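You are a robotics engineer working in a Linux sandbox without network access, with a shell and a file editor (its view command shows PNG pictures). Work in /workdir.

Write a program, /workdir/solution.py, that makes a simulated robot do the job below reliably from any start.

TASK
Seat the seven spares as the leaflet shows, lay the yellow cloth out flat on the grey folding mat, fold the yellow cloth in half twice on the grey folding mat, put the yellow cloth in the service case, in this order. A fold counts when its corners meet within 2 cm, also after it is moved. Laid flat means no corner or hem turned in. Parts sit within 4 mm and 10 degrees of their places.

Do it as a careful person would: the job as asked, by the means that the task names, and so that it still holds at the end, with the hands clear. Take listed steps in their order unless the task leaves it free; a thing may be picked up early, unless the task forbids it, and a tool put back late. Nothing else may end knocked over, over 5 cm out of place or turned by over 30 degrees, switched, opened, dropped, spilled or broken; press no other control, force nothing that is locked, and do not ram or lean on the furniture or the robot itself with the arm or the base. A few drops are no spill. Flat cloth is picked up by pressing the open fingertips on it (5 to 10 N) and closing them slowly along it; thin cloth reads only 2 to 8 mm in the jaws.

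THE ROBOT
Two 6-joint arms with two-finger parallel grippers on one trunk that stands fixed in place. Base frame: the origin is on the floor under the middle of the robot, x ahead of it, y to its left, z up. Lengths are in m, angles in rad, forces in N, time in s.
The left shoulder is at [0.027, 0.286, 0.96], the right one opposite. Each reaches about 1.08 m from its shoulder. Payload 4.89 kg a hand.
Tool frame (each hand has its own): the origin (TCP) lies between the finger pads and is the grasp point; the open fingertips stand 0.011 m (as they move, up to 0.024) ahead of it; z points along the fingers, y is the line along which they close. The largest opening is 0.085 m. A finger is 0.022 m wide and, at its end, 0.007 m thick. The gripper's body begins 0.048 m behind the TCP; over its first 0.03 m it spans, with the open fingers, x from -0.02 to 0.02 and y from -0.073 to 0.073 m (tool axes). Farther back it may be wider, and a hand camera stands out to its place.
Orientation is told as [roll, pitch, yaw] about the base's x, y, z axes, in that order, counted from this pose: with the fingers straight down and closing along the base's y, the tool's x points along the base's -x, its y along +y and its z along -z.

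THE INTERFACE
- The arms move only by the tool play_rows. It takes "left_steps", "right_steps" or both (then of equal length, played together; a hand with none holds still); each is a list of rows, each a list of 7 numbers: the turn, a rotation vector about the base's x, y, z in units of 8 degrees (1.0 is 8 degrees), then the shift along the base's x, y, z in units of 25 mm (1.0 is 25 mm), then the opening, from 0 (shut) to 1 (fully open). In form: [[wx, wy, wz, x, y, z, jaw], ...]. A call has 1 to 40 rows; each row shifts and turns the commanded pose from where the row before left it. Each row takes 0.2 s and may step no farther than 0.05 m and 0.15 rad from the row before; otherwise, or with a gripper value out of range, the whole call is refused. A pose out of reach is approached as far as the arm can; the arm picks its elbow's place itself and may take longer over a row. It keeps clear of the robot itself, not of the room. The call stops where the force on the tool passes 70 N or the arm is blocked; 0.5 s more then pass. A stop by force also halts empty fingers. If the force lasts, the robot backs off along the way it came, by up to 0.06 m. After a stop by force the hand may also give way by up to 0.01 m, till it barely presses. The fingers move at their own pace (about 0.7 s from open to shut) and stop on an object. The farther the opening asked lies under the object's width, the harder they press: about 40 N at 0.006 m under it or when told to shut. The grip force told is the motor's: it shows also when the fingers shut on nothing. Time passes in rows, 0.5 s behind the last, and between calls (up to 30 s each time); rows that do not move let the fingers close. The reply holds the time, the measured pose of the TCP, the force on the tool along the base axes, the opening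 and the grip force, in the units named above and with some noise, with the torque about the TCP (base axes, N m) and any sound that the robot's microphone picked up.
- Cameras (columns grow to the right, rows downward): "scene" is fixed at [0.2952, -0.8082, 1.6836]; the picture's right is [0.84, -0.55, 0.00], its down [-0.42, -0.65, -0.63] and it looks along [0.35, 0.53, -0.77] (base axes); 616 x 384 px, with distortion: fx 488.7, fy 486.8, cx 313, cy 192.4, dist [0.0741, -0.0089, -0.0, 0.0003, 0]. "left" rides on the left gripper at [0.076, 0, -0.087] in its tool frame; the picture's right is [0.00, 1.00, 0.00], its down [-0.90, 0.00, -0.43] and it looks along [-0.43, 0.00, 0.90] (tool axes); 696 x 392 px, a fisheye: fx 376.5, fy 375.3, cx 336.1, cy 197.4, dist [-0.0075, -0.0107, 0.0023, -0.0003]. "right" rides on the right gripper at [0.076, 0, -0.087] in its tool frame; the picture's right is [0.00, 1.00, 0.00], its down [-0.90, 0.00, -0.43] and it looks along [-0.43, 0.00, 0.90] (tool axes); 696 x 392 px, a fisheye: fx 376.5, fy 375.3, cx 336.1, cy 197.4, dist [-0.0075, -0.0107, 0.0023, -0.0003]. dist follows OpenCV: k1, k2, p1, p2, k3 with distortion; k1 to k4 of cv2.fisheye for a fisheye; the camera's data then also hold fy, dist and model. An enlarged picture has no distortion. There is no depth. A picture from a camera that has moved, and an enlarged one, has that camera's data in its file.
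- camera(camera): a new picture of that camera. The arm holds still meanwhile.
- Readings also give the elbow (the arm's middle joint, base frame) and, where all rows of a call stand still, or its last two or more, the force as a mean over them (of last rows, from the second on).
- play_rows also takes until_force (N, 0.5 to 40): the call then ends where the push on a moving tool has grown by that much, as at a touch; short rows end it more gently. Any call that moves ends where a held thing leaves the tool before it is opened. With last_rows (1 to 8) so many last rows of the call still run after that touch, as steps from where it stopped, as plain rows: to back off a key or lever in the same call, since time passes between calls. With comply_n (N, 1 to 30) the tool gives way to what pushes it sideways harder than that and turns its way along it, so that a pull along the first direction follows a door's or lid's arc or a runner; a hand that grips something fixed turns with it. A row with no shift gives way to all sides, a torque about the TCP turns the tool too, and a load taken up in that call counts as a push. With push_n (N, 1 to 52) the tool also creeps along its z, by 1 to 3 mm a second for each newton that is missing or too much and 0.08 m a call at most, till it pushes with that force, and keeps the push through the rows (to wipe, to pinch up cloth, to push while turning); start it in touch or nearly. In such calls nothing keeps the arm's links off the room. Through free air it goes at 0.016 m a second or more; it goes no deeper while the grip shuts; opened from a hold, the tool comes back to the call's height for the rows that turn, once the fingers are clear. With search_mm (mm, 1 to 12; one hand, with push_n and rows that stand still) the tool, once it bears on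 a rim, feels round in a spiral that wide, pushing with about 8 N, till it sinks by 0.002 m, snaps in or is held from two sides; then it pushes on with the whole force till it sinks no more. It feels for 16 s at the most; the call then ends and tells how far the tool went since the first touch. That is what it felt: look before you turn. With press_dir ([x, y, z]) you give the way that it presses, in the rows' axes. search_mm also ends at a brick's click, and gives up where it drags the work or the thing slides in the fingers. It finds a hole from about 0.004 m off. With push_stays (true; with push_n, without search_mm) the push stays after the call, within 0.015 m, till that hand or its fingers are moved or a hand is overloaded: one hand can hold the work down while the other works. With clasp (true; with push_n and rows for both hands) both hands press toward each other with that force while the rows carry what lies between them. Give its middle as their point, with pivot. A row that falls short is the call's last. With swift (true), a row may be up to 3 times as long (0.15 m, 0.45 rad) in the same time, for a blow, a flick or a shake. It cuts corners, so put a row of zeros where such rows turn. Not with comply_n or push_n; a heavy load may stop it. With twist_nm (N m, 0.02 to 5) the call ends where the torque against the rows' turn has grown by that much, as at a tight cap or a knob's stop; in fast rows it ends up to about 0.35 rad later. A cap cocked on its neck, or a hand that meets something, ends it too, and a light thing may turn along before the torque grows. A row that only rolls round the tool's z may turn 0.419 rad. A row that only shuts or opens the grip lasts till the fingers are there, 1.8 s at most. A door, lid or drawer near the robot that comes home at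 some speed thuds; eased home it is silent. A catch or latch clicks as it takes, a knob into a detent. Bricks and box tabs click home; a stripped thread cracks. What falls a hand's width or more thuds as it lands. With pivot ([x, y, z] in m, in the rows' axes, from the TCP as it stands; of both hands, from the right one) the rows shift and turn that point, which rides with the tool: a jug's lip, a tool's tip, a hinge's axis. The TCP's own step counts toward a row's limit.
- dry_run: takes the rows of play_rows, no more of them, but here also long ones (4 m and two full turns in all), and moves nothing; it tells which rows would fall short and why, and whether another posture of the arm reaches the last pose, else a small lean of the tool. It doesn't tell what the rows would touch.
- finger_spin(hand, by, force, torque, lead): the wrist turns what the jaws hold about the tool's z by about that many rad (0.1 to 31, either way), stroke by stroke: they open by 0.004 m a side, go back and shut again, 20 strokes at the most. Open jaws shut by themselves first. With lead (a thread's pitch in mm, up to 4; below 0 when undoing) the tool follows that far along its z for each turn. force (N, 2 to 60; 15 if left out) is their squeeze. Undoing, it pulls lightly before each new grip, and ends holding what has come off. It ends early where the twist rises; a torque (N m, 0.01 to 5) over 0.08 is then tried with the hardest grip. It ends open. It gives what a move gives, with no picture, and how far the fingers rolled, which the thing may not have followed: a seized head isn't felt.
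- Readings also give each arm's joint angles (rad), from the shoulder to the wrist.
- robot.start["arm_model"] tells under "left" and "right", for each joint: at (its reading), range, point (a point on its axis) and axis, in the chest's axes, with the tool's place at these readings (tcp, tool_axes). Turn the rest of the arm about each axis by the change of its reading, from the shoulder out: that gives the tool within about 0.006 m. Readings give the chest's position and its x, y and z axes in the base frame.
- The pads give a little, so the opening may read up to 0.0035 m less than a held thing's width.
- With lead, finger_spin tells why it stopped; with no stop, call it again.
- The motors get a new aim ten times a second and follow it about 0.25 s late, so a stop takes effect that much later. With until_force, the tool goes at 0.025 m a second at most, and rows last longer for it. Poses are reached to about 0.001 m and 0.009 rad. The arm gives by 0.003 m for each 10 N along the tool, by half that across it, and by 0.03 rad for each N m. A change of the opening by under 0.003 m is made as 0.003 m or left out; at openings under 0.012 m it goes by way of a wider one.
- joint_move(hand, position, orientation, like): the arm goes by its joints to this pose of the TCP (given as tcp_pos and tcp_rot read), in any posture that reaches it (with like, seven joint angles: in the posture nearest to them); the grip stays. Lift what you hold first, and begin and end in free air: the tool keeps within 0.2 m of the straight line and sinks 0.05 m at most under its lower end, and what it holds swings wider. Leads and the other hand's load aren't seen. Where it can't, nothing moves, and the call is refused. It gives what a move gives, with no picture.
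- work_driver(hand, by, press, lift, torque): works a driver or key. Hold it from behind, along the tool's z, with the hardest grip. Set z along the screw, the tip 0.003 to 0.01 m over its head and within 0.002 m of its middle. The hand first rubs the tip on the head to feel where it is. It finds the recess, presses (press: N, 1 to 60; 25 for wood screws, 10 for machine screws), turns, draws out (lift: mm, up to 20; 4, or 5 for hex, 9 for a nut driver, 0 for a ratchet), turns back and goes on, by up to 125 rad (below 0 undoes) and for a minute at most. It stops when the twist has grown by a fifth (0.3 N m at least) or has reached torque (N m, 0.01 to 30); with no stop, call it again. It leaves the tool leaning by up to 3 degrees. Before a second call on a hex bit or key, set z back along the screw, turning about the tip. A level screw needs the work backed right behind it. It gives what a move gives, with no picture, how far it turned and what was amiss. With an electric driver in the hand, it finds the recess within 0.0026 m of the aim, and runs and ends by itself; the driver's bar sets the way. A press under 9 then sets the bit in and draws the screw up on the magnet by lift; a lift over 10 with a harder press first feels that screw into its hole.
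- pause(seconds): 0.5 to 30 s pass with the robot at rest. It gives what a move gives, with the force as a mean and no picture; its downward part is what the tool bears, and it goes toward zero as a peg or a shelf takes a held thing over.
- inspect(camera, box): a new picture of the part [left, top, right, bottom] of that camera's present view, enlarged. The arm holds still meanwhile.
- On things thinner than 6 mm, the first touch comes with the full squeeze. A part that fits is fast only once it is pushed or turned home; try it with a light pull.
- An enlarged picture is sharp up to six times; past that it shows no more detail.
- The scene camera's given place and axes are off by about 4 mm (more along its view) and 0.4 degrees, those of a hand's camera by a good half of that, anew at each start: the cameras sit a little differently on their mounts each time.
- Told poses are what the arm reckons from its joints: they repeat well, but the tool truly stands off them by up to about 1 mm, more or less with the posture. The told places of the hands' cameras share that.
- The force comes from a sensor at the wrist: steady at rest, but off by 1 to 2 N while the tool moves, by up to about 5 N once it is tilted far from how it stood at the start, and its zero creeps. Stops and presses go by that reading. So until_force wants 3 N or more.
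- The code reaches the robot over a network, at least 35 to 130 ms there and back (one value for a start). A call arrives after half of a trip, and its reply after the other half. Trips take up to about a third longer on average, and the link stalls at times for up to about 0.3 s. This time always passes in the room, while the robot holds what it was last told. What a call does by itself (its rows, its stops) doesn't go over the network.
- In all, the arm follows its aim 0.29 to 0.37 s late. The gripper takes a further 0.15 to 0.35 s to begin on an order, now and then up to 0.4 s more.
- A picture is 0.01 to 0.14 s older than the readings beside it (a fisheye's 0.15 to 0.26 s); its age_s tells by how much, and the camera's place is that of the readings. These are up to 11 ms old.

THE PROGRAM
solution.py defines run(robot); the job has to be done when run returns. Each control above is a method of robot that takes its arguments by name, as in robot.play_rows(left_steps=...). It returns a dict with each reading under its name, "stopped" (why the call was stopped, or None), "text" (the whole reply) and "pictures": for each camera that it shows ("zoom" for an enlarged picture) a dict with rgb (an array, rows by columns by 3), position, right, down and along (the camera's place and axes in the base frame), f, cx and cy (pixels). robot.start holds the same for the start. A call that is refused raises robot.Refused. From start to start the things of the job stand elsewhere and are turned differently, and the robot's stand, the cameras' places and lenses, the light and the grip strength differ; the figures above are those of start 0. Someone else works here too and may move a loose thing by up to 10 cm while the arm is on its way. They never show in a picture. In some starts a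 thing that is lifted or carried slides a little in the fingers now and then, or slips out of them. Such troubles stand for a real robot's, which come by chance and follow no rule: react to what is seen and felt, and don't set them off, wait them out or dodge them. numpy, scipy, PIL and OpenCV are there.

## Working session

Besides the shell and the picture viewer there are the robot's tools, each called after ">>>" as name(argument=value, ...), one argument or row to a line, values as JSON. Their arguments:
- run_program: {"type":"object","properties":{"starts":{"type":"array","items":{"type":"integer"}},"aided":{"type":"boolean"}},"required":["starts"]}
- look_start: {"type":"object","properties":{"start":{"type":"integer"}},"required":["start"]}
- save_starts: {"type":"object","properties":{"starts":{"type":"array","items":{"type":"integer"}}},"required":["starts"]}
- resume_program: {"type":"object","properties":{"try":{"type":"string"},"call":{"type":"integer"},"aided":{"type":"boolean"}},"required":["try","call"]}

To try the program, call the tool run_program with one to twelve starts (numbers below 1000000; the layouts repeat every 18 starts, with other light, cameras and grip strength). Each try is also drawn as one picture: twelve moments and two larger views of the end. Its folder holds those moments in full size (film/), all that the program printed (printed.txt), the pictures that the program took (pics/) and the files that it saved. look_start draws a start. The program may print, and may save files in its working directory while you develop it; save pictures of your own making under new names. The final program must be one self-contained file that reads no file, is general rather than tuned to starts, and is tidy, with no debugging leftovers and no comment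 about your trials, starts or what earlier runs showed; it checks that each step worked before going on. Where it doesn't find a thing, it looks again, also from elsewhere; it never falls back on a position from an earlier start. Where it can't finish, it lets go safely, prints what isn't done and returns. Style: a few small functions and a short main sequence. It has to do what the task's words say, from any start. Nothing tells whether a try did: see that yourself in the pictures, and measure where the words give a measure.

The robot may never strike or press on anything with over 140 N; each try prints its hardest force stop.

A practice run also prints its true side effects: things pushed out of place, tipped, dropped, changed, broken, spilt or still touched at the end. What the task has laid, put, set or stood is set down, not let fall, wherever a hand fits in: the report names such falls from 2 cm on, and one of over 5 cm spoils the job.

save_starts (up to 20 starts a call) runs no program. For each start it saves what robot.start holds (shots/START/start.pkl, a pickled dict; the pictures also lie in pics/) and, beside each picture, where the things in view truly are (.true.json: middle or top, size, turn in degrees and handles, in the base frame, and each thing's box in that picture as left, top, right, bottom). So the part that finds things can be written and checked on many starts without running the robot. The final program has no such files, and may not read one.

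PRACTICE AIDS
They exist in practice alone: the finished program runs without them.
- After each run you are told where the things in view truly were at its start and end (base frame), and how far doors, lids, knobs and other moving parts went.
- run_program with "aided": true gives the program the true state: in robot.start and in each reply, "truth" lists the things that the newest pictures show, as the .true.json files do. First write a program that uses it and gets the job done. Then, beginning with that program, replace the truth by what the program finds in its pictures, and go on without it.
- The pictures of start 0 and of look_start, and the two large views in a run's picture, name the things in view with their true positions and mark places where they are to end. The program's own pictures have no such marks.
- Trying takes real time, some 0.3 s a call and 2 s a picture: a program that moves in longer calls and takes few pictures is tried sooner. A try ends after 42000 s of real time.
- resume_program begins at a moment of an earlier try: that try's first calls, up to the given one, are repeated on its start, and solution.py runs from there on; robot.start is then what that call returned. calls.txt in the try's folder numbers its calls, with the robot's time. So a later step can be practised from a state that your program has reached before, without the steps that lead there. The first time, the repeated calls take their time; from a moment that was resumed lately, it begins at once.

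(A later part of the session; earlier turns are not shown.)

```bash
cd /workdir; cat src/d_see.py; cat src/g_main.py
```

```text
# ---------------------------------------------------------------- seeing the cloth

CLOTH, CLOTH_TOP = 0.273, MAT_TOP + 0.002
SIDE = {'left': 1, 'right': -1}
Tip = namedtuple('Tip', 'at out flaw index', defaults=(0, 0))
Cloth = namedtuple('Cloth', 'outline area tips pic')


def cross(a, b):
    return a[..., 0] * b[..., 1] - a[..., 1] * b[..., 0]


def fit_line(points):
    """A point on the best line, its direction from the first point to the last, and the largest miss."""
    middle = points.mean(0)
    way = np.linalg.svd(points - middle, full_matrices=False)[2][0]
    return middle, way * np.sign(way @ (points[-1] - points[0])), abs(cross(points - middle, way)).max()


def meet(a, b):
    return a[0] + a[1] * cross(b[0] - a[0], b[1]) / (cross(a[1], b[1]) + 1e-9)


def tips_of(outline):
    """The outline's sharp turns; the flaw tells how unlike a true corner each one looks."""
    before, after = outline - np.roll(outline, 12, 0), np.roll(outline, -12, 0) - outline
    turn = np.arctan2(cross(before, after), (before * after).sum(1))
    tips = []
    for i in np.flatnonzero((turn > 0.6) & (turn == maximum_filter1d(turn, 25, mode='wrap'))):
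        a, b = (fit_line(outline.take(i + way * np.arange(4, 24), 0, mode='wrap')) for way in (-1, 1))
        angle = np.degrees(np.arccos(np.clip(a[1] @ b[1], -1, 1)))
        flaw = max(0, (angle - 98) / 10, (75 - angle) / 40) + norm(meet(a, b) - outline[i]) / 0.004 + max(a[2], b[2]) / 0.003
        tips.append(Tip(outline[i], -unit(a[1] + b[1]), min(flaw, 9), i))
    return tips


def trace(pic, mid, half, scene, px=0.0006):
    """The largest yellow patch near mid, with its outline anticlockwise in 1 mm steps; None if there is none."""
    places = grid(mid, half, px)
    mask = (paint(blur(sample(pic, places, CLOTH_TOP), 1), 'yellow') > 0.5) & ~off_limits(places, scene)
    _, patches = cv2.connectedComponents(cv2.morphologyEx(np.uint8(mask), cv2.MORPH_CLOSE, np.ones((5, 5))))
    sizes = np.bincount(patches[mask], minlength=1)
    if sizes.max() * px ** 2 < 0.005:
        return None
    border = cv2.findContours(np.uint8(patches == sizes.argmax()), cv2.RETR_EXTERNAL, cv2.CHAIN_APPROX_NONE)[0][0][:, 0]
    points = gaussian_filter1d(places[border[:, 1], border[:, 0]], 1, axis=0, mode='wrap')
    area = cross(points, np.roll(points, -1, 0)).sum() / 2
    points = points[::int(np.sign(area))]
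    way = np.r_[0, norm(np.diff(points, axis=0)).cumsum()]
    outline = np.c_[tuple(np.interp(np.arange(0, way[-1], 0.001), way, part) for part in points.T)]
    return Cloth(outline, abs(area) / CLOTH ** 2, tips_of(outline), pic)


def stand_by(arms, hand, scene):
    """Take an empty hand out of the other's way."""
    spot = np.r_[np.maximum(scene.mat[:2] + [-0.15, SIDE[hand] * 0.38], [0.42, -1]), TABLE + 0.26]
    if norm(arms.pos(hand) - spot) > 0.02:
        arms.go(hand, arms.rise(hand, 0.2), dict(p=spot, yaw=0))


def see_cloth(arms, scene, at, hand='left', radius=0.24):
    """The cloth from above, the view centred on it; None if it is not near at."""
    for _ in range(3):
        arms.jaw[hand] = OPEN
        cloth = trace(arms.view(hand, np.r_[at[:2], CLOTH_TOP], radius, 0.16 + radius, back=0.33 * radius), at, radius + 0.04, scene)
        if cloth is None:
            return None
        middle = (cloth.outline.min(0) + cloth.outline.max(0)) / 2
        pixels = project(cloth.pic, np.c_[cloth.outline, np.full(len(cloth.outline), CLOTH_TOP)])
        if pixels.min() > 8 and (pixels < np.subtract(cloth.pic['rgb'].shape[1::-1], 8)).all() and norm(middle - at[:2]) < 0.09:
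            break
        at = middle
    draw(arms, cloth, middle, hand)  #D
    return cloth


def find_cloth(arms, scene, at):
    """The cloth near at or anywhere else on the table."""
    places = [at, *placed([[0, 0.28], [0, 0], [0.15, 0.3], [0, -0.3], [0, -0.6], [0, 0.55]], scene.mat)]
    for place in places:
        hand = 'left' if place[1] > scene.mat[1] - 0.2 else 'right'
        stand_by(arms, HANDS[hand == 'left'], scene)
        cloth = see_cloth(arms, scene, place, hand)
        if cloth:
            return cloth
    raise Unfinished('the cloth was not found')


def corners_of(cloth):
    """Where the cloth's four sides would meet: near right, far right, far left, near left."""
    centre, _, turn = cv2.minAreaRect(np.float32(cloth.outline))
    sides = []
    for way in wrap(turn, 90) + np.array([180, -90, 0, 90]):
        out, across = local(cloth.outline, np.r_[centre, way]).T
        on_side = np.flatnonzero((out > 0) & (abs(across) < 0.7 * abs(across).max()))
        sides.append(fit_line(cloth.outline[on_side]))
    return np.array([meet(a, b) for a, b in zip(sides, sides[1:] + sides[:1])])


def hem_at(a, b, part):
    """A place on the side from corner a to the next corner b."""
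    return Tip(a + part * (b - a), turned(unit(b - a), -90))


def seams(cloth, margin=0.006, px=0.0006):
    """Places well inside the outline where an edge that lies on top shows as a line."""
    places = grid(cloth.outline.mean(0), 0.18, px)
    inside = cv2.fillPoly(np.zeros(places.shape[:2], np.uint8), [np.int32((cloth.outline - places[0, 0])[:, ::-1] / px)], 1)
    depth = cv2.distanceTransform(inside, cv2.DIST_L2, 3) * px
    shade, core = np.log(np.nan_to_num(sample(cloth.pic, places, CLOTH_TOP)[..., :2].mean(-1)) + 10), np.float32(depth > 0.003)
    shade, lines = core * (shade - blur(core * shade, 8) / (blur(core, 8) + 1e-6)), 0
    for turn in range(0, 180, 15):
        u, v = np.moveaxis(turned(np.dstack(np.mgrid[-20:21, -20:21]), turn), -1, 0)
        bell = np.exp(-(u / 10) ** 2 - (v / 1.7) ** 2)
        step, ridge = v * bell, (v ** 2 - np.average(v ** 2, weights=bell)) * bell
        lines = np.maximum(lines, np.hypot(*[cv2.filter2D(shade, -1, kernel / abs(kernel).sum()) for kernel in (step, ridge)]))
    return places[(depth > margin) & (lines > max(0.012, 3.5 * np.median(lines[depth > margin])))]


def flaws(cloth, limit, marks=()):
    """The corners and hems that are turned in, by the outline and marks inside it; each flaw tells how far in it reaches."""
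    corners, points = corners_of(cloth), np.vstack([cloth.outline, *marks])
    outs = turned(unit(np.roll(corners, -1, 0) - corners), -90)
    depths = ((corners - points[:, None]) * outs).sum(-1)
    size = depths.min(1) * (1 + (np.arange(len(points)) < len(cloth.outline))) * (depths.min(1) < 0.06)
    found = []
    while size.max() > limit:
        k = size.argmax()
        sides = depths[k] < depths[k].min() + 0.025
        found.append(Tip(points[k] + depths[k, sides] @ outs[sides], unit(outs[sides].sum(0)), size[k] * np.sqrt(sides.sum())))
        size[norm(points - points[k]) < 0.05] = 0
    log('   flaws', [(t.at.round(3).tolist(), round(heading(t.out)), round(t.flaw * 1000)) for t in found], 'sides', sides_of(corners).round(4), 'diag', norm(corners[:2] - corners[2:]).round(3))  #D
    return found


def sides_of(corners):
    return norm(corners - np.roll(corners, -1, 0))


def clean_corners(cloth, slack=0.011):
    """Whether the outline comes to one sharp tip at each of the four corners."""
    return all(any(tip.flaw < 3 and norm(tip.at - corner) < slack for tip in cloth.tips) for corner in corners_of(cloth))


def raised_tip(views, out):
    """The tip that stands out farthest that way in two views of the cloth; its flaw is its height, from the parallax."""
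    seen = np.array([view.outline[view.outline @ out > (view.outline @ out).max() - 0.0012].mean(0) for view in views])
    eyes = np.array([view.pic['position'] for view in views])
    slopes = (seen - eyes[:, :2]) / (eyes[:, 2:] - CLOTH_TOP)
    height = (seen[0] - seen[1]) @ unit(slopes[0] - slopes[1]) / norm(slopes[0] - slopes[1])
    return Tip(seen[0] - height * slopes[0], out, height)


def corner_tips(arms, scene, cloth):
    """The tips of the open cloth's corners, each with its height."""
    middle = cloth.outline.mean(0)
    other = trace(arms.view('left', np.r_[middle, CLOTH_TOP], 0.24, 0.36, -90, back=0.1), middle, 0.28, scene)
    if other: pickle.dump((small(cloth.pic), small(other.pic), arms.thing('yellow cloth')), open('st_%03d.pkl' % arms.n, 'wb'))  #D
    tips = [raised_tip((cloth, other), out) for out in unit(corners_of(cloth) - middle)] if other else []
    for C in [np.array(t['own_corners']) for t in arms.thing('yellow cloth')]: log('   heights', [(round(t.flaw * 1000), round((C[norm(C[:, :2] - t.at).argmin(), 2] - 0.743) * 1000), round(norm(C[:, :2] - t.at).min() * 1000)) for t in tips])  #D
    return tips


def edge_near(arms, hand, tip, lowest=False):
    """The edge of the cloth's top layer at a tip, or of whichever stands out farthest, from close by; None if there is none."""
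    pic, pose = arms.look(hand, np.r_[tip.at, CLOTH_TOP], 0.04), np.r_[tip.at, heading(tip.out)]
    steps = np.dstack(np.mgrid[-0.03:0.02:0.0004, -0.013:0.013:0.0004])
    image = np.nan_to_num(blur(sample(pic, placed(steps, pose), CLOTH_TOP), 1))
    yellow = paint(image, 'yellow') > 0.5
    yellow &= lowest | (image[..., 0] > 0.45 * np.percentile(yellow * image[..., 0], 97))
    covered = yellow.sum(1) > 3
    ends = [end for end in np.flatnonzero(covered[:-1] & ~covered[1:]) if covered[max(0, end - 9):end].sum() == 9]
    log('   edge', hand, (steps[ends, 0, 0] * 1000).round(1))  #D
    if not ends:
        return None
    last = slice(ends[0] - 9, ends[0])
    edge = (steps[ends[-1], 0, 0], 0) if lowest else (steps[ends[0], 0, 0], steps[last][yellow[last]][:, 1].mean())
    return tip._replace(at=placed(edge, pose))


def draw(arms, cloth, mid, tag):  #D
    im = np.nan_to_num(sample(cloth.pic, grid(mid, 0.21, 0.0006), CLOTH_TOP)).clip(0, 255).astype(np.uint8)[..., ::-1].copy()  #D
    cr = lambda p: tuple(int(v) for v in ((np.asarray(p)[:2] - mid[:2]) / 0.0006 + 350)[::-1])  #D
    for t in cloth.tips: cv2.circle(im, cr(t.at), 9, (255, 0, 0), 2); cv2.putText(im, '%.1f' % t.flaw, cr(t.at + 0.02 * t.out - [-0.005, 0.015]), 0, 1, (255, 255, 255), 3)  #D
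    tr = (arms.thing('yellow cloth') or [None])[0]  #D
    for c in tr['own_corners'] if tr else []: cv2.circle(im, cr(c), 7, (0, 0, 255), -1); cv2.putText(im, '%d' % round((c[2] - 0.743) * 1000), cr(np.add(c, [0.008, 0.005, 0])), 0, 0.9, (0, 0, 255), 2)  #D
    cv2.imwrite('sv_%03d_%s.jpg' % (arms.n, tag), im); pickle.dump((small(cloth.pic), tr, mid), open('sv_%03d_%s.pkl' % (arms.n, tag), 'wb'))  #D
    log('   cloth', arms.n, tag, 'area %.2f' % cloth.area, tr and tr['lies_open'], tr and tr['own_corners'])  #D


# ---------------------------------------------------------------- the job

def clear_away(arms):
    """Set down whatever is still held and take both hands clear."""
    release(arms)
    for hand in HANDS:
        arms.park(hand)


def run(robot):
    arms, left_to_do = Arms(robot), 'the spares and the cloth'
    try:
        scene = survey(arms)
        pickle.dump((scene.mat, scene.leaflet, scene.case, arms.mount), open('scene.pkl', 'wb'))  #D
        while scene.filled < len(POCKETS):
            seat_next(arms, scene)
        left_to_do = 'the cloth'
        pack_cloth(arms, scene)
        print('Done: the spares are seated and the folded cloth is in the case.')
    except (Unfinished, robot.Refused) as trouble:
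        print(f'Not done: {left_to_do} ({trouble}).')
        log('not done', trouble)  #D
    except Exception:  #D
        import traceback; log(traceback.format_exc()); print('BUG')  #D
    clear_away(arms)
```

```bash
cd /workdir; cat src/f_fold.py; cat src/x_v.py src/m_cloth.py src/m_h3.py; cat b.sh final.sh
```

```text
# ---------------------------------------------------------------- folding and stowing the cloth

def drape(arms, scene, grips, near):
    """Lift the cloth by the ridge that both hands hold, so that its halves hang together, and draw it down toward the left.
    Its hems land on the table; only then is its near end, which reaches near beyond the right hand, drawn out over the edge."""
    span = grips['left'][0].at - grips['right'][0].at
    start = grips['right'][0].at + span / 2
    end = np.array([scene.brink - overhang(scene) + norm(span) / 2 + near, scene.mat[1] + np.clip(0.03 - 0.3 * scene.mat[1], -0.005, 0.03)])

    def ridge(middle, turn=0):
        return {hand: (Tip(middle + SIDE[hand] * norm(span) / 2 * along(turn), along(turn + 90)), turn, pitch)
                for hand, (_, _, pitch) in grips.items()}

    crease, early = ridge(end), ridge(end + [0.014, 0])
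    arms.move(fingers(ridge(start, heading(span)), 0, 0.15, step=0.015), fingers(early, 0.195, 0.15, 0, 25), step=0.02)
    arms.say('up', *HANDS)  #D
    if has_cloth(arms, *HANDS):
        path = (0.175, 0.135, 25, 0.014), (0.127, 0.1, 25, 0.014), (0.09, 0.068, 25, 0.014), (0.055, 0.04, 32, 0.011), (0.023, 0.014, 45, 0)
        arms.move(*[fingers(ridge(end + [x, 0]), inside, z, 0, slant) for inside, z, slant, x in path], step=0.015)
        arms.say('draped', *HANDS)  #D
        arms.move(fingers(crease, 0.023, 0.014, 0.04, 45, n=4), each(HANDS, 5), fingers(crease, -0.014, 0.014, 0.04, 45, n=5),
                  each(HANDS, 3), fingers(crease, -0.014, 0.06, 0.04, 20))


def fold_once(arms, scene, cloth):
    """Fold the flat cloth along its middle line from far to near; its near end comes to lie just over the table's edge."""
    near_right, far_right, far_left, near_left = corners_of(cloth)
    far, near = (far_right + far_left) / 2, (near_right + near_left) / 2
    yaw = heading(far - near)
    for part in np.linspace(0.04, 0.11, 8):
        pitch = lean('left', np.r_[hem_at(far, near, part).at, MAT_TOP + 0.06], yaw, level=True)[0]
        if pitch <= 3:
            break
    log('   far grip', part, pitch)  #D
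    grips = dict(left=(hem_at(far, near, part), yaw, pitch), right=(hem_at(far, near, 0.96), yaw, pitch))
    if gather(arms, grips):
        drape(arms, scene, grips, 0.04 * CLOTH)


def fold_again(arms, scene, cloth):
    """Take both layers of the doubled cloth's near end by their faces and lay them on its far end."""
    near_right, far_right, _, near_left = corners_of(cloth)
    grip = hem_grip(near_left[1] - 0.022, near_right[1] + 0.016, scene)
    slant = take_faces(arms, scene, grip, 0.0018, 0.005)
    if slant:
        edge, shift, end = scene.brink, far_right[1] - near_right[1], far_right[0] - 0.021
        middle, last = (edge + end) / 2, least_slant(grip, end, shift, -20)
        path = ((edge + 0.012, 0.035, slant), (edge + 0.05, 0.08, 0.6 * slant), (middle, 0.1, 0.2 * slant),
                (middle + 0.055, 0.075, last / 3), (end - 0.02, 0.04, 0.7 * last), (end, 0.014, last))
        arms.move(*[on_hem(grip, *pose, 0, shift * (pose[0] - edge) / (end - edge)) for pose in path], step=0.012)
        arms.say('over', *HANDS)  #D
        arms.move(each(HANDS, w=0.06), each(HANDS, 3), each(HANDS, 3, by=[0, 0, 0.05]))


def stow(arms, scene, cloth):
    """Pinch all four hems together, not far from the corners, and draw the cloth over the case's wall into its large compartment."""
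    stand_by(arms, 'left', scene)
    scene.case = find_case(arms, scene.filled, scene.case)
    tip, bite = hem_at(*corners_of(cloth)[:2], 0.54), 0.047
    grip = {'right': (tip, heading(tip.out) + 90)}
    goal = {'right': (Tip(placed([-0.054, -0.072], scene.case), along(scene.case[2] - 90)), scene.case[2])}
    if pinch(arms, grip, bite, 0.005):
        arms.move(fingers(grip, bite - 0.012, 0.04), fingers(goal, 0.16, 0.04), fingers(goal, bite - 0.007, 0.035), step=0.012)
        arms.say('stowed', 'right')  #D
        arms.move(fingers(goal, bite, 0.014, n=4), each(goal, 2), fingers(goal, bite - 0.02, 0.014, 0.04, n=4), each(goal, 4),
                  each(goal, 6, by=[0, 0, 0.06]))


def open_corner(arms, scene, cloth):
    """The topmost of the twice folded cloth's corners, from a second and slanting view; its flaw is its height."""
    corner, middle = corners_of(cloth)[1], cloth.outline.mean(0)
    out = unit(corner - middle)
    stand_by(arms, 'left', scene)
    other = trace(arms.view('right', np.r_[corner, CLOTH_TOP], 0.1, 0.13, heading(out), 27, back=0.07), middle, 0.14, scene)
    if other: pickle.dump((small(cloth.pic), small(other.pic), arms.thing('yellow cloth')), open('oc_%03d.pkl' % arms.n, 'wb'))  #D
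    tip = raised_tip((cloth, other), out) if other else Tip(corner, out, 0.02)
    log('   OPEN CORNER', tip and round(tip.flaw * 1000)); truth_gaps(arms)  #D
    return tip


def close_corner(arms, scene, cloth):
    """Press the twice folded cloth's corners together while the top one stands up; gives the cloth, and whether they then meet."""
    for limit in 0.013, 0.015, 0.016, 0.017:
        tip = open_corner(arms, scene, cloth)
        yaw, cost = hand_yaw('right', tip, 45, scene)
        if tip.flaw < limit or limit == 0.017 or cost > 6:
            return cloth, tip.flaw < 0.017
        log('   PRESS', yaw, cost)  #D
        uncurl(arms, {'right': (tip, yaw)}, tip.flaw, 0.004)
        cloth = find_cloth(arms, scene, cloth.outline.mean(0))


def has_shape(cloth, deep, across, slack=0.012):
    """Whether the cloth covers just the rectangle that it should: layers that are out of line stand out of it."""
    misses = sides_of(corners_of(cloth)) - [deep, across, deep, across]
    log('   SHAPE', (misses * 1000).round(1), 'fill %.3f' % (cloth.area * CLOTH ** 2 / (across * deep)), 'tips', np.round([tip.flaw for tip in cloth.tips], 1), 'seams', len(seams(cloth, 0.012)), (norm(seams(cloth, 0.012) - corners_of(cloth)[1]) < 0.06).sum())  #D
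    return abs(misses).max() < slack and cloth.area * CLOTH ** 2 > (deep - slack) * (across - slack)


def even_top(cloth):
    """Whether the top layer reaches the outline all round, above all at the open corner."""
    marks = seams(cloth, 0.012)
    return len(marks) < 1500 and (norm(marks - corners_of(cloth)[1]) < 0.06).sum() < 75


def folds_seen(cloth, scene):
    """How often the cloth lies neatly folded: 0, 1 or 2 times on the mat, 3 for twice in the case; None if in no such way."""
    if cloth.area < 0.4 and abs(local(cloth.outline, scene.case) + [0.059, 0]).max() < 0.095:
        return 3 if has_shape(cloth, 0.14, 0.14, 0.02) and even_top(cloth) else None
    if cloth.area < 0.4:
        return 2 if in_place(cloth, scene) and has_shape(cloth, 0.14, 0.14) and even_top(cloth) else None
    if cloth.area < 0.7:
        log('   hang', ((scene.brink - corners_of(cloth)[[0, 3], 0]) * 1000).round())  #D
        ready = abs(scene.brink - corners_of(cloth)[[0, 3], 0] - overhang(scene)).max() < 0.01
        return 1 if has_shape(cloth, 0.276, 0.139) and clean_corners(cloth, 0.013) and ready else None
    return 0 if lies_flat(cloth, scene) else None


def pack_cloth(arms, scene):
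    """Flatten, fold twice and stow the cloth. A step that changed nothing is repeated; after one that spoilt it, all begins anew."""
    at, ends = placed([0, 0.28], scene.mat), ([-0.1, -0.05], [-0.03, -0.05])
    for _ in range(5):
        cloth, stage = flatten(arms, scene, at), 0
        log('FLAT', arms.n, round(arms.reading['clock'])); truth_gaps(arms)  #D
        for _ in range(7):
            (fold_once, fold_again, stow)[stage](arms, scene, cloth)
            release(arms)
            cloth, closed = find_cloth(arms, scene, placed(ends[stage], scene.mat) if stage < 2 else placed([-0.059, 0], scene.case)), True
            if stage and cloth.area < 0.3:
                cloth, closed = close_corner(arms, scene, cloth)
            seen, at = folds_seen(cloth, scene) if closed else None, cloth.outline.mean(0)
            log(('FOLD1', 'FOLD2', 'STOW')[stage], seen, arms.n, round(arms.reading['clock'])); truth_gaps(arms)  #D
            if SNAP: sideview(arms, np.r_[at, 0.75], 'f%d' % stage, 0.15 if stage == 0 else 0.1)  #D
            if seen not in (stage, stage + 1):
                break
            if seen == 3:
                return
            stage = seen
    raise Unfinished('the cloth could not be folded and stowed')
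SNAP = 1; P = SimpleNamespace(hang=0.018, x1=-0.007)  #D


def truth_gaps(arms):  #D
    for t in arms.thing('yellow cloth'):  #D
        C = np.array(t['own_corners']); P = (0, 1), (2, 3), (1, 2), (3, 0), (0, 2), (1, 3)  #D
        log('   GAPS', [round(norm(C[i] - C[j]) * 1000) for i, j in P], '2d', [round(norm((C[i] - C[j])[:2]) * 1000) for i, j in P], 'z', ((C[:, 2] - 0.743) * 1000).round(), t['lies_open'])  #D


def close_up(arms, cloth, ks, tag):  #D
    h = 'left' if arms.pos('left')[2] > arms.pos('right')[2] else 'right'  #D
    for k in ks:  #D
        at = corners_of(cloth)[k]; pic = arms.look(h, np.r_[at, 0.748], 0.05)  #D
        pickle.dump((pic, at, corners_of(cloth), arms.thing('yellow cloth')), open('cu_%03d_%s_%d.pkl' % (arms.n, tag, k), 'wb'))  #D


def variant():
    import fcntl
    with open('/workdir/queue.txt', 'r+') as f:
        fcntl.flock(f, fcntl.LOCK_EX); lines = f.read().split('\n'); f.seek(0); f.truncate(); f.write('\n'.join(lines[1:]))
    log('VARIANT', lines[0])
    return SimpleNamespace(**eval('dict(%s)' % lines[0]))


def report(arms, scene, at, tag):
    cloth = find_cloth(arms, scene, at)
    flaws(cloth, 0.012); truth_gaps(arms)
    log(tag, arms.n, round(arms.reading['clock']))
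    return cloth


def report_case(arms, scene, tag='STOW'):
    cloth = see_cloth(arms, scene, placed([-0.059, 0], scene.case), 'right', 0.14)
    if cloth: flaws(cloth, 0.012); log('   in case', local(cloth.outline, scene.case).min(0) + [0.059, 0], local(cloth.outline, scene.case).max(0) + [0.059, 0]); truth_gaps(arms)
    log(tag, arms.n, round(arms.reading['clock']))
    sideview(arms, np.r_[placed([-0.059, 0], scene.case), 0.75], 'case', 0.1)
    return cloth


def run(robot):
    arms = Arms(robot)
    try:
        vars(P).update(vars(variant())); CAP[0] = 580
        scene = survey(arms); scene.filled = 7
        pickle.dump((scene.mat, scene.leaflet, scene.case, arms.mount), open('scene.pkl', 'wb'))
        pack_cloth(arms, scene)
    except Unfinished as e:
        print('not done:', e); log('not done', e)
    except Exception:
        import traceback; log(traceback.format_exc()); print('BUG')


def run(robot):
    try:
        vars(P).update(vars(variant()))
        arms, scene = resumed(robot, STATE[P.s])
        stand_by(arms, 'left', scene)
        if P.stow:
            cloth = find_cloth(arms, scene, placed([-0.03, -0.05], scene.mat)); stow(arms, scene, cloth); release(arms)
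        cloth = find_cloth(arms, scene, placed([-0.059, 0], scene.case)); truth_gaps(arms)
        cloth, closed = close_corner(arms, scene, cloth)
        log('RESULT', closed, folds_seen(cloth, scene)); truth_gaps(arms)
        sideview(arms, np.r_[placed([-0.03, -0.04], scene.case), 0.75], 'case', 0.07)
    except Exception:
        import traceback; log(traceback.format_exc()); print('BUG')
#!/bin/bash
./build.sh a_base.py b_see.py c_spares.py d_see.py e_flat.py $( [ -f src/f_fold.py ] && echo f_fold.py ) x_dev.py state.py "$@"
#!/bin/bash
cd /workdir
FINAL=1 ./build.sh a_base.py b_see.py c_spares.py d_see.py e_flat.py f_fold.py g_main.py
python3 - <<'PY'
import re, ast, builtins
s=open('solution.py').read()
s=re.sub(r'\n{4,}', '\n\n\n', s)
s=s.replace("        return self.reading[hand + '_width']\n\n    def rows", "        return self.reading[hand + '_width']\n\n    def rows")
open('solution.py','w').write(s)
t=ast.parse(s)
loads={n.id for n in ast.walk(t) if isinstance(n,ast.Name) and isinstance(n.ctx,ast.Load)}
attrs={n.attr for n in ast.walk(t) if isinstance(n,ast.Attribute)}
stores={n.id for n in ast.walk(t) if isinstance(n,ast.Name) and not isinstance(n.ctx,ast.Load)}
stores|={n.name for n in ast.walk(t) if isinstance(n,(ast.FunctionDef,ast.ClassDef,ast.ExceptHandler)) and n.name}
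stores|={n.arg for n in ast.walk(t) if isinstance(n,ast.arg)}
stores|={(a.asname or a.name) for n in ast.walk(t) if isinstance(n,(ast.Import,ast.ImportFrom)) for a in n.names}
print('undefined', loads-stores-set(dir(builtins)))
print('unused', stores-loads-attrs)
for f in ast.walk(t):
    if isinstance(f,ast.FunctionDef):
        l={n.id for n in ast.walk(f) if isinstance(n,ast.Name) and isinstance(n.ctx,ast.Load)}
        st={n.id for n in ast.walk(f) if isinstance(n,ast.Name) and isinstance(n.ctx,ast.Store)}|{a.arg for a in f.args.args}
        if st-l-{'_','self'}: print('  unused in', f.name, st-l-{'_','self'})
print(len(s.split('\n')), 'lines; longest', max(len(l) for l in s.split('\n')))
PY
```

```bash
cd /workdir; grep -n -E "^ ?1(1[5-9]|[2-5][0-9]) |STOPPED|SHORT|neighbour|corner" runs/152_start125/log.txt | cut -c1-420 | sed -n 1,60p
```

```text
13:   corner (np.float64(0.35510084702359923), 5, {'left': (Tip(at=array([0.4539, 0.35  ]), out=array([-0.4558, -0.8901]), flaw=np.float64(0.35510084702359923), index=np.int64(249)), np.float64(-27.11569261813409))})
20:   corner (np.float64(-14.406709388383202), 0, {'left': (Tip(at=array([0.3882, 0.1371]), out=array([-0.3701, -0.929 ]), flaw=np.float64(0.2822727680361334), index=np.int64(129)), np.float64(-21.72486564119282))})
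26:   neighbour Tip(at=array([0.3563, 0.1932]), out=array([-0.9057, -0.4238]), flaw=np.float64(0.6961313473182977), index=np.int64(0)) 115.07707048636559 0.0
37:   corner (np.float64(2.0329878669523196), 0, {'left': (Tip(at=array([0.6327, 0.0103]), out=array([ 0.6772, -0.7358]), flaw=np.float64(2.032987866952319), index=np.int64(261)), np.float64(42.621722157847785))})
41:115  201s( 413) pinch    left  p=[0.6158 0.0329 0.7858] a=[43. -0.  3.] w=0.0032 F=[0.  0.  0.2] g=29 T=[0.02 0.04 0.01]
42:117  210s( 437) trailed  left  p=[0.4566 0.4236 0.7761] a=[-0. -0.  0.] w=0.0032 F=[-0.3  0.2  0.9] g=29 T=[-0.07 -0.05  0.06]
43:  SHORT 121 right [0.3489 0.3403 1.14   0.     1.776  4.6739 0.085 ] [0.354  0.3201 1.1395] [-0.1889  1.4357  3.8949] ['right hand out of reach, approached as far as the arm can: row 3 (row 3: the arm would meet the other arm; short by 0.021 m and 0.017 rad)', "right joints allow a turn about the tool's z of: [1.92, -4.014]"]
46:   corner (np.float64(-9.11297975431084), 0, {'left': (Tip(at=array([0.3093, 0.2959]), out=array([-0.987 , -0.1609]), flaw=np.float64(0.44198479766602355), index=np.int64(0)), np.float64(-80.74314403863212))})
48:  STOPPED 137 stopped in row 11 (left hand): the force on the tool passed its limit at 131 N (the readings are from after the stop); the commanded pose is now the measured one
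49:  STOPPED 138 stopped in row 1 (left hand): the force on the tool passed its limit at 137 N (the readings are from after the stop); the commanded pose is now the measured one
50:138  243s( 492) shut     left  p=[0.3379 0.2993 0.7719] a=[-81.  -0.   3.] w=0.0019 F=[ 5.1 -0.4  7.9] g=29 T=[ 0.04  0.46 -0.01]
51:  STOPPED 139 stopped in row 1 (left hand): the force on the tool passed its limit at 110 N (the readings are from after the stop); the commanded pose is now the measured one
52:  SHORT 139 left [  0.3379   0.2993   0.7919 -80.7387  -0.1721   2.9794   0.    ] [0.338  0.2999 0.7713] [-80.6783  -0.1147   2.9221] ["left joints allow a turn about the tool's z of: [1.571, -4.363]", 'stops so far: 3, the hardest at 137 N', 'stopped in row 1 (left hand): the force on the tool passed its limit at 110 N (the readings are from after the stop); the commanded pose is now the measured one']
53:139  244s( 494) pinch    left  p=[0.338  0.2999 0.7713] a=[-81.  -0.   3.] w=0.0019 F=[4.2 0.  6. ] g=30 T=[0.01 0.32 0.01]
54:  STOPPED 140 stopped in row 1 (left hand): the force on the tool passed its limit at 94 N (the readings are from after the stop); the commanded pose is now the measured one
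55:  SHORT 140 left [ 0.457  -0.0267  1.17    0.      0.     -0.      0.    ] [0.3378 0.2997 0.7705] [-80.7357  -0.1147   2.9794] ["left joints allow a turn about the tool's z of: [1.571, -4.363]", 'stops so far: 4, the hardest at 137 N', 'stopped in row 1 (left hand): the force on the tool passed its limit at 94 N (the readings are from after the stop); the commanded pose is now the measured one']
56:  STOPPED 141 stopped in row 1 (left hand): the force on the tool passed its limit at 92 N (the readings are from after the stop); the commanded pose is now the measured one
57:  SHORT 141 left [0.457  0.4233 0.775  0.     0.     0.     0.    ] [0.3377 0.2997 0.7703] [-80.7356  -0.1147   2.9221] ["left joints allow a turn about the tool's z of: [1.571, -4.363]", 'stops so far: 5, the hardest at 137 N', 'stopped in row 1 (left hand): the force on the tool passed its limit at 92 N (the readings are from after the stop); the commanded pose is now the measured one']
58:141  245s( 497) trailed  left  p=[0.3377 0.2997 0.7703] a=[-81.  -0.   3.] w=0.0019 F=[ 2.1 -0.5  2.1] g=30 T=[ 0.11  0.17 -0.01]
59:  STOPPED 142 stopped in row 1 (left hand): the force on the tool passed its limit at 91 N (the readings are from after the stop); the commanded pose is now the measured one
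60:  SHORT 142 right [0.2585 0.0997 1.14   0.     0.     0.     0.085 ] [ 0.4204 -0.2369  1.0011] [ 0.0001 -0.0573 -0.1146] ["right joints allow a turn about the tool's z of: [2.793, -3.142]", 'stops so far: 6, the hardest at 137 N', 'stopped in row 1 (left hand): the force on the tool passed its limit at 91 N (the readings are from after the stop); the commanded pose is now the measured one']
61:  STOPPED 145 stopped in row 1 (left hand): the force on the tool passed its limit at 89 N (the readings are from after the stop); the commanded pose is now the measured one
62:  SHORT 145 right [0.3677 0.311  1.14   0.     0.776  1.8433 0.085 ] [ 0.4206 -0.2366  1.0012] [ 0.0001 -0.0573 -0.1146] ["right joints allow a turn about the tool's z of: [2.793, -3.142]", 'stops so far: 8, the hardest at 137 N', 'stopped in row 1 (left hand): the force on the tool passed its limit at 89 N (the readings are from after the stop); the commanded pose is now the measured one']
64:  SHORT 152 right [ 0.42   -0.2367  1.      0.      0.      0.      0.085 ] [0.3693 0.3526 1.1394] [-0.0481  3.6562  9.149 ] ['right hand out of reach, approached as far as the arm can: row 2 (row 2: the arm would meet the other arm; short by 0.039 m and 0.017 rad)', "right joints allow a turn about the tool's z of: [0.0, -1.745]", 'stops so far: 8, the hardest at 137 N']
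65:  SHORT 153 left [0.4198 0.1433 1.14   0.     0.     0.     0.085 ] [0.3365 0.2996 0.827 ] [-80.6778  -0.1147   2.6929] ['left hand out of reach, approached as far as the arm can: row 1 (row 1: the arm would meet the other arm; short by 0.036 m and 0.0 rad)', "left joints allow a turn about the tool's z of: [1.571, -4.363]", 'stops so far: 8, the hardest at 137 N']
66:  SHORT 156 left [0.3919 0.3255 1.14   0.     0.     0.     0.085 ] [0.3364 0.2996 0.827 ] [-80.6778  -0.1147   2.6929] ['left hand out of reach, approached as far as the arm can: row 1 (row 1: the arm would meet the other arm; short by 0.036 m and 0.0 rad)', "left joints allow a turn about the tool's z of: [1.571, -4.363]", 'stops so far: 8, the hardest at 137 N']
68:   corner (np.float64(-13.003927736333548), 5, {'left': (Tip(at=array([0.6294, 0.2493]), out=array([ 0.9181, -0.3964]), flaw=np.float64(1.7991318890569823), index=np.int64(395)), np.float64(66.64736284825022))})
69:  SHORT 159 right [ 0.42   -0.2367  1.      0.      0.      0.      0.085 ] [0.3692 0.3501 1.1385] [-0.0481  3.6562  9.149 ] ['right hand out of reach, approached as far as the arm can: row 2 (row 2: the arm would meet the other arm; short by 0.041 m and 0.017 rad)', "right joints allow a turn about the tool's z of: [0.0, -1.745]", 'stops so far: 8, the hardest at 137 N']
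70:  SHORT 160 left [ 0.6144  0.2558  0.8176 66.6474  0.      1.4567  0.0402] [0.3365 0.2996 0.827 ] [-80.6778  -0.1147   2.6929] ['left hand out of reach, approached as far as the arm can: row 1 (row 1: the arm would meet the other arm; short by 0.036 m and 0.0 rad)', "left joints allow a turn about the tool's z of: [1.571, -4.363]", 'stops so far: 8, the hardest at 137 N']
71:  SHORT 161 left [0.42   0.5233 1.     0.     0.     0.     0.0402] [0.3365 0.2996 0.827 ] [-80.6778  -0.1147   2.6929] ['left hand out of reach, approached as far as the arm can: row 1 (row 1: the arm would meet the other arm; short by 0.038 m and 0.0 rad)', "left joints allow a turn about the tool's z of: [1.571, -4.363]", 'stops so far: 8, the hardest at 137 N']
72:  SHORT 162 right [ 0.4394 -0.1504  1.06    0.      0.      0.      0.085 ] [0.3692 0.3501 1.1384] [-0.0481  3.6562  9.149 ] ['right hand out of reach, approached as far as the arm can: row 1 (row 1: the arm would meet the other arm; short by 0.043 m and 0.017 rad)', "right joints allow a turn about the tool's z of: [0.0, -1.745]", 'stops so far: 8, the hardest at 137 N']
74:  SHORT 165 right [ 0.42   -0.2367  1.      0.      0.      0.      0.085 ] [0.3692 0.3501 1.1383] [-0.0481  3.6562  9.149 ] ['right hand out of reach, approached as far as the arm can: row 2 (row 2: the arm would meet the other arm; short by 0.043 m and 0.017 rad)', "right joints allow a turn about the tool's z of: [0.0, -1.745]", 'stops so far: 8, the hardest at 137 N']
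75:  SHORT 166 left [0.4198 0.1433 1.14   0.     0.     0.     0.085 ] [0.3365 0.2996 0.827 ] [-80.6778  -0.1147   2.6929] ['left hand out of reach, approached as far as the arm can: row 1 (row 1: the arm would meet the other arm; short by 0.036 m and 0.0 rad)', "left joints allow a turn about the tool's z of: [1.571, -4.363]", 'stops so far: 8, the hardest at 137 N']
76:  SHORT 169 left [0.3919 0.3255 1.14   0.     0.     0.     0.085 ] [0.3365 0.2996 0.827 ] [-80.6778  -0.1147   2.6929] ['left hand out of reach, approached as far as the arm can: row 1 (row 1: the arm would meet the other arm; short by 0.036 m and 0.0 rad)', "left joints allow a turn about the tool's z of: [1.571, -4.363]", 'stops so far: 8, the hardest at 137 N']
78:   corner (np.float64(-7.095010524050846), 6, {'left': (Tip(at=array([0.5298, 0.3607]), out=array([ 0.8619, -0.507 ]), flaw=np.float64(2.985224880261566), index=np.int64(576)), np.float64(59.535990569020896))})
79:  SHORT 172 right [ 0.42   -0.2367  1.      0.      0.      0.      0.085 ] [0.3692 0.3501 1.1383] [-0.0481  3.6562  9.149 ] ['right hand out of reach, approached as far as the arm can: row 2 (row 2: the arm would meet the other arm; short by 0.043 m and 0.017 rad)', "right joints allow a turn about the tool's z of: [0.0, -1.745]", 'stops so far: 8, the hardest at 137 N']
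80:  SHORT 173 left [ 0.5158  0.369   0.8176 59.536   0.      1.4567  0.0402] [0.3365 0.2996 0.827 ] [-80.6778  -0.1147   2.6929] ['left hand out of reach, approached as far as the arm can: row 1 (row 1: the arm would meet the other arm; short by 0.036 m and 0.0 rad)', "left joints allow a turn about the tool's z of: [1.571, -4.363]", 'stops so far: 8, the hardest at 137 N']
81:  SHORT 174 left [0.42   0.5233 1.     0.     0.     0.     0.0402] [0.3365 0.2996 0.827 ] [-80.6778  -0.1147   2.6929] ['left hand out of reach, approached as far as the arm can: row 1 (row 1: the arm would meet the other arm; short by 0.038 m and 0.0 rad)', "left joints allow a turn about the tool's z of: [1.571, -4.363]", 'stops so far: 8, the hardest at 137 N']
82:  SHORT 175 right [ 0.4335 -0.1488  1.06    0.      0.      0.      0.085 ] [0.3692 0.3501 1.1383] [-0.0481  3.6562  9.149 ] ['right hand out of reach, approached as far as the arm can: row 1 (row 1: the arm would meet the other arm; short by 0.042 m and 0.017 rad)', "right joints allow a turn about the tool's z of: [0.0, -1.745]", 'stops so far: 8, the hardest at 137 N']
84:  SHORT 178 right [ 0.42   -0.2367  1.      0.      0.      0.      0.085 ] [0.3692 0.3501 1.1384] [-0.0481  3.6562  9.149 ] ['right hand out of reach, approached as far as the arm can: row 2 (row 2: the arm would meet the other arm; short by 0.043 m and 0.017 rad)', "right joints allow a turn about the tool's z of: [0.0, -1.745]", 'stops so far: 8, the hardest at 137 N']
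85:  SHORT 179 left [0.4198 0.1433 1.14   0.     0.     0.     0.085 ] [0.3365 0.2996 0.827 ] [-80.6778  -0.1147   2.6929] ['left hand out of reach, approached as far as the arm can: row 1 (row 1: the arm would meet the other arm; short by 0.036 m and 0.0 rad)', "left joints allow a turn about the tool's z of: [1.571, -4.363]", 'stops so far: 8, the hardest at 137 N']
86:  SHORT 182 left [0.3919 0.3256 1.14   0.     0.     0.     0.085 ] [0.3365 0.2996 0.827 ] [-80.6778  -0.1147   2.6929] ['left hand out of reach, approached as far as the arm can: row 1 (row 1: the arm would meet the other arm; short by 0.036 m and 0.0 rad)', "left joints allow a turn about the tool's z of: [1.571, -4.363]", 'stops so far: 8, the hardest at 137 N']
88:   corner (np.float64(-6.28513876477901), 7, {'left': (Tip(at=array([0.4621, 0.4504]), out=array([0.1146, 0.9934]), flaw=np.float64(3.486064310214991), index=np.int64(704)), np.float64(-6.5798487652798485))})
89:  SHORT 185 right [ 0.42   -0.2367  1.      0.      0.      0.      0.085 ] [0.3692 0.3501 1.1383] [-0.0481  3.6562  9.149 ] ['right hand out of reach, approached as far as the arm can: row 2 (row 2: the arm would meet the other arm; short by 0.043 m and 0.017 rad)', "right joints allow a turn about the tool's z of: [0.0, -1.745]", 'stops so far: 8, the hardest at 137 N']
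90:  SHORT 186 left [ 0.4602  0.4342  0.8176 -6.5798  0.     -1.4567  0.0402] [0.3365 0.2996 0.827 ] [-80.6778  -0.1147   2.6929] ['left hand out of reach, approached as far as the arm can: row 1 (row 1: the arm would meet the other arm; short by 0.036 m and 0.0 rad)', "left joints allow a turn about the tool's z of: [1.571, -4.363]", 'stops so far: 8, the hardest at 137 N']
91:  SHORT 187 left [0.42   0.5233 1.     0.     0.     0.     0.0402] [0.3365 0.2996 0.827 ] [-80.6778  -0.1147   2.6929] ['left hand out of reach, approached as far as the arm can: row 1 (row 1: the arm would meet the other arm; short by 0.038 m and 0.0 rad)', "left joints allow a turn about the tool's z of: [1.571, -4.363]", 'stops so far: 8, the hardest at 137 N']
92:  SHORT 188 right [ 0.4335 -0.1488  1.06    0.      0.      0.      0.085 ] [0.3692 0.3501 1.1383] [-0.0481  3.6562  9.149 ] ['right hand out of reach, approached as far as the arm can: row 1 (row 1: the arm would meet the other arm; short by 0.042 m and 0.017 rad)', "right joints allow a turn about the tool's z of: [0.0, -1.745]", 'stops so far: 8, the hardest at 137 N']
94:  SHORT 191 right [ 0.42   -0.2367  1.      0.      0.      0.      0.085 ] [0.3692 0.3501 1.1384] [-0.0481  3.6562  9.149 ] ['right hand out of reach, approached as far as the arm can: row 2 (row 2: the arm would meet the other arm; short by 0.043 m and 0.017 rad)', "right joints allow a turn about the tool's z of: [0.0, -1.745]", 'stops so far: 8, the hardest at 137 N']
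95:  SHORT 192 left [0.4198 0.1433 1.14   0.     0.     0.     0.085 ] [0.3365 0.2996 0.827 ] [-80.6778  -0.1147   2.6929] ['left hand out of reach, approached as far as the arm can: row 1 (row 1: the arm would meet the other arm; short by 0.036 m and 0.0 rad)', "left joints allow a turn about the tool's z of: [1.571, -4.363]", 'stops so far: 8, the hardest at 137 N']
96:  SHORT 195 left [0.3919 0.3256 1.14   0.     0.     0.     0.085 ] [0.3365 0.2996 0.827 ] [-80.6778  -0.1147   2.6929] ['left hand out of reach, approached as far as the arm can: row 1 (row 1: the arm would meet the other arm; short by 0.036 m and 0.0 rad)', "left joints allow a turn about the tool's z of: [1.571, -4.363]", 'stops so far: 8, the hardest at 137 N']
98:   corner (np.float64(-5.193508359271643), 4, {'left': (Tip(at=array([0.4806, 0.2646]), out=array([-0.8919, -0.4522]), flaw=np.float64(2.1639679601247455), index=np.int64(232)), np.float64(-63.11582911529493))})
99:  SHORT 198 right [ 0.42   -0.2367  1.      0.      0.      0.      0.085 ] [0.3692 0.3501 1.1383] [-0.0481  3.6562  9.149 ] ['right hand out of reach, approached as far as the arm can: row 2 (row 2: the arm would meet the other arm; short by 0.043 m and 0.017 rad)', "right joints allow a turn about the tool's z of: [0.0, -1.745]", 'stops so far: 8, the hardest at 137 N']
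100:  SHORT 199 left [  0.4952   0.2719   0.8176 -63.1158   0.       1.4567   0.0402] [0.3365 0.2996 0.827 ] [-80.6778  -0.1147   2.6929] ['left hand out of reach, approached as far as the arm can: row 1 (row 1: the arm would meet the other arm; short by 0.036 m and 0.0 rad)', "left joints allow a turn about the tool's z of: [1.571, -4.363]", 'stops so far: 8, the hardest at 137 N']
101:  SHORT 200 left [0.42   0.5233 1.     0.     0.     0.     0.0402] [0.3365 0.2996 0.827 ] [-80.6778  -0.1147   2.6929] ['left hand out of reach, approached as far as the arm can: row 1 (row 1: the arm would meet the other arm; short by 0.038 m and 0.0 rad)', "left joints allow a turn about the tool's z of: [1.571, -4.363]", 'stops so far: 8, the hardest at 137 N']
102:  SHORT 201 right [ 0.4315 -0.1488  1.06    0.      0.      0.      0.085 ] [0.3692 0.3501 1.1383] [-0.0481  3.6562  9.149 ] ['right hand out of reach, approached as far as the arm can: row 1 (row 1: the arm would meet the other arm; short by 0.042 m and 0.017 rad)', "right joints allow a turn about the tool's z of: [0.0, -1.745]", 'stops so far: 8, the hardest at 137 N']
104:  SHORT 204 right [ 0.42   -0.2367  1.      0.      0.      0.      0.085 ] [0.3692 0.3501 1.1384] [-0.0481  3.6562  9.149 ] ['right hand out of reach, approached as far as the arm can: row 2 (row 2: the arm would meet the other arm; short by 0.043 m and 0.017 rad)', "right joints allow a turn about the tool's z of: [0.0, -1.745]", 'stops so far: 8, the hardest at 137 N']
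105:  SHORT 205 left [0.4198 0.1433 1.14   0.     0.     0.     0.085 ] [0.3365 0.2996 0.827 ] [-80.6778  -0.1147   2.6929] ['left hand out of reach, approached as far as the arm can: row 1 (row 1: the arm would meet the other arm; short by 0.036 m and 0.0 rad)', "left joints allow a turn about the tool's z of: [1.571, -4.363]", 'stops so far: 8, the hardest at 137 N']
106:  SHORT 208 left [0.3919 0.3255 1.14   0.     0.     0.     0.085 ] [0.3365 0.2996 0.827 ] [-80.6778  -0.1147   2.6929] ['left hand out of reach, approached as far as the arm can: row 1 (row 1: the arm would meet the other arm; short by 0.036 m and 0.0 rad)', "left joints allow a turn about the tool's z of: [1.571, -4.363]", 'stops so far: 8, the hardest at 137 N']
108:   corner (np.float64(-4.058226825572505), 5, {'left': (Tip(at=array([0.6294, 0.2491]), out=array([ 0.9201, -0.3917]), flaw=np.float64(1.7428698520931754), index=np.int64(394)), np.float64(66.93970890444803))})
109:  SHORT 211 right [ 0.42   -0.2367  1.      0.      0.      0.      0.085 ] [0.3692 0.3501 1.1383] [-0.0481  3.6562  9.149 ] ['right hand out of reach, approached as far as the arm can: row 2 (row 2: the arm would meet the other arm; short by 0.043 m and 0.017 rad)', "right joints allow a turn about the tool's z of: [0.0, -1.745]", 'stops so far: 8, the hardest at 137 N']
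```

```bash
cd /workdir; sed -n 40,50p runs/152_start125/log.txt | cut -c1-500; sed -n 128,156p runs/152_start125/calls.txt | cut -c1-300; ls runs/152_start125 runs/152_start125/film; cat runs/152_start125/printed.txt | tail -30
```

```text
114  200s( 409) shut     left  p=[0.6163 0.0329 0.7688] a=[43. -0.  3.] w=0.0032 F=[-0.2 -1.6  7.5] g=30 T=[0.08 0.05 0.01]
115  201s( 413) pinch    left  p=[0.6158 0.0329 0.7858] a=[43. -0.  3.] w=0.0032 F=[0.  0.  0.2] g=29 T=[0.02 0.04 0.01]
117  210s( 437) trailed  left  p=[0.4566 0.4236 0.7761] a=[-0. -0.  0.] w=0.0032 F=[-0.3  0.2  0.9] g=29 T=[-0.07 -0.05  0.06]
  SHORT 121 right [0.3489 0.3403 1.14   0.     1.776  4.6739 0.085 ] [0.354  0.3201 1.1395] [-0.1889  1.4357  3.8949] ['right hand out of reach, approached as far as the arm can: row 3 (row 3: the arm would meet the other arm; short by 0.021 m and 0.017 rad)', "right joints allow a turn about the tool's z of: [1.92, -4.014]"]
   cloth 123 right area 0.28 0.36 [[0.532, 0.281, 0.744], [0.456, 0.423, 0.752], [0.309, 0.297, 0.747], [0.447, 0.396, 0.745]]
   cloth 131 left area 0.37 0.37 [[0.532, 0.281, 0.744], [0.456, 0.42, 0.758], [0.309, 0.297, 0.746], [0.446, 0.394, 0.745]]
   corner (np.float64(-9.11297975431084), 0, {'left': (Tip(at=array([0.3093, 0.2959]), out=array([-0.987 , -0.1609]), flaw=np.float64(0.44198479766602355), index=np.int64(0)), np.float64(-80.74314403863212))})
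   edge left [0.]
  STOPPED 137 stopped in row 11 (left hand): the force on the tool passed its limit at 131 N (the readings are from after the stop); the commanded pose is now the measured one
  STOPPED 138 stopped in row 1 (left hand): the force on the tool passed its limit at 137 N (the readings are from after the stop); the commanded pose is now the measured one
138  243s( 492) shut     left  p=[0.3379 0.2993 0.7719] a=[-81.  -0.   3.] w=0.0019 F=[ 5.1 -0.4  7.9] g=29 T=[ 0.04  0.46 -0.01]
128 227.3 s inspect
129 229.4 s play_rows
130 230.4 s pause
131 230.5 s inspect
132 234.6 s play_rows
133 235.7 s pause
134 235.8 s inspect
135 236.7 s play_rows
136 239.0 s play_rows
137 242.5 s play_rows
138 243.1 s play_rows
139 243.7 s play_rows
140 244.3 s play_rows
141 245.0 s play_rows
142 245.6 s play_rows
143 246.2 s pause
144 246.3 s inspect
145 249.3 s play_rows
146 250.4 s pause
147 250.4 s inspect
148 254.3 s play_rows
149 255.4 s pause
150 255.5 s inspect
151 257.8 s play_rows
152 259.7 s play_rows
153 261.2 s play_rows
154 262.3 s pause
155 262.4 s inspect
156 263.5 s play_rows
runs/152_start125:
calls.txt
film
film.png
log.txt
pics
printed.txt
scene.pkl
solution.py
sv_057_left.jpg
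sv_057_left.pkl
sv_069_right.jpg
sv_069_right.pkl
sv_077_left.jpg
sv_077_left.pkl
sv_089_right.jpg
sv_089_right.pkl
sv_107_left.jpg
sv_107_left.pkl
sv_123_right.jpg
sv_123_right.pkl
sv_131_left.jpg
sv_131_left.pkl
sv_150_right.jpg
sv_150_right.pkl
sv_158_left.jpg
sv_158_left.pkl
sv_171_left.jpg
sv_171_left.pkl
sv_184_left.jpg
sv_184_left.pkl
sv_197_left.jpg
sv_197_left.pkl
sv_210_left.jpg
sv_210_left.pkl
sv_223_left.jpg
sv_223_left.pkl
sv_248_left.jpg
sv_248_left.pkl
sv_261_left.jpg
sv_261_left.pkl
sv_274_left.jpg
sv_274_left.pkl
sv_287_left.jpg
sv_287_left.pkl
sv_310_left.jpg
sv_310_left.pkl
sv_323_left.jpg
sv_323_left.pkl
sv_336_left.jpg
sv_336_left.pkl
sv_349_left.jpg
sv_349_left.pkl
sv_362_left.jpg
sv_362_left.pkl
sv_375_left.jpg
sv_375_left.pkl
sv_388_left.jpg
sv_388_left.pkl
sv_401_left.jpg
sv_401_left.pkl
sv_423_left.jpg
sv_423_left.pkl
sv_436_left.jpg
sv_436_left.pkl
sv_449_left.jpg
sv_449_left.pkl

runs/152_start125/film:
00_0s.png
01_25s.png
02_55s.png
03_95s.png
04_125s.png
05_159s.png
06_198s.png
07_249s.png
08_309s.png
09_402s.png
10_495s.png
11_583s.png
not done: the cloth could not be laid flat
```

```bash
cd /workdir; grep -l "passed its limit" runs/1[3-5]*/log.txt | while read f; do echo $f; grep -m1 -B3 -A2 "passed its limit" $f | cut -c1-230; done | tail -120
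```

```text
runs/151_start53/log.txt
300  591s(2014) trailed  left  p=[0.4588 0.4217 0.7761] a=[ 0. -0.  0.] w=0.0024 F=[-0.7 -0.3 -0.1] g=32 T=[ 0.03 -0.1   0.03]
   cloth 303 right area 0.55 0.55 [[0.297, 0.249, 0.741], [0.471, 0.157, 0.752], [0.401, 0.209, 0.757], [0.475, 0.421, 0.767]]
   cloth 311 left area 0.56 0.56 [[0.297, 0.249, 0.741], [0.471, 0.157, 0.752], [0.401, 0.209, 0.757], [0.457, 0.443, 0.764]]
  STOPPED 314 stopped in row 18 (left hand): the force on the tool passed its limit at 105 N (the readings are from after the stop); the commanded pose is now the measured one
314  620s(2105) slid     left  p=[0.3496 0.3192 0.7663] a=[-97. -37.   5.] w=0.0167 F=[ 0.1 -0.4  6.9] g=1 T=[ 0.06 -0.02  0.01]
314  620s(2105) slid     right p=[0.3071 0.1082 0.7686] a=[83. 31. -1.] w=0.0151 F=[0.6 0.8 1.2] g=0 T=[0.05 0.04 0.1 ]
runs/152_start125/log.txt
   cloth 131 left area 0.37 0.37 [[0.532, 0.281, 0.744], [0.456, 0.42, 0.758], [0.309, 0.297, 0.746], [0.446, 0.394, 0.745]]
   corner (np.float64(-9.11297975431084), 0, {'left': (Tip(at=array([0.3093, 0.2959]), out=array([-0.987 , -0.1609]), flaw=np.float64(0.44198479766602355), index=np.int64(0)), np.float64(-80.74314403863212))})
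   edge left [0.]
  STOPPED 137 stopped in row 11 (left hand): the force on the tool passed its limit at 131 N (the readings are from after the stop); the commanded pose is now the measured one
  STOPPED 138 stopped in row 1 (left hand): the force on the tool passed its limit at 137 N (the readings are from after the stop); the commanded pose is now the measured one
138  243s( 492) shut     left  p=[0.3379 0.2993 0.7719] a=[-81.  -0.   3.] w=0.0019 F=[ 5.1 -0.4  7.9] g=29 T=[ 0.04  0.46 -0.01]
```

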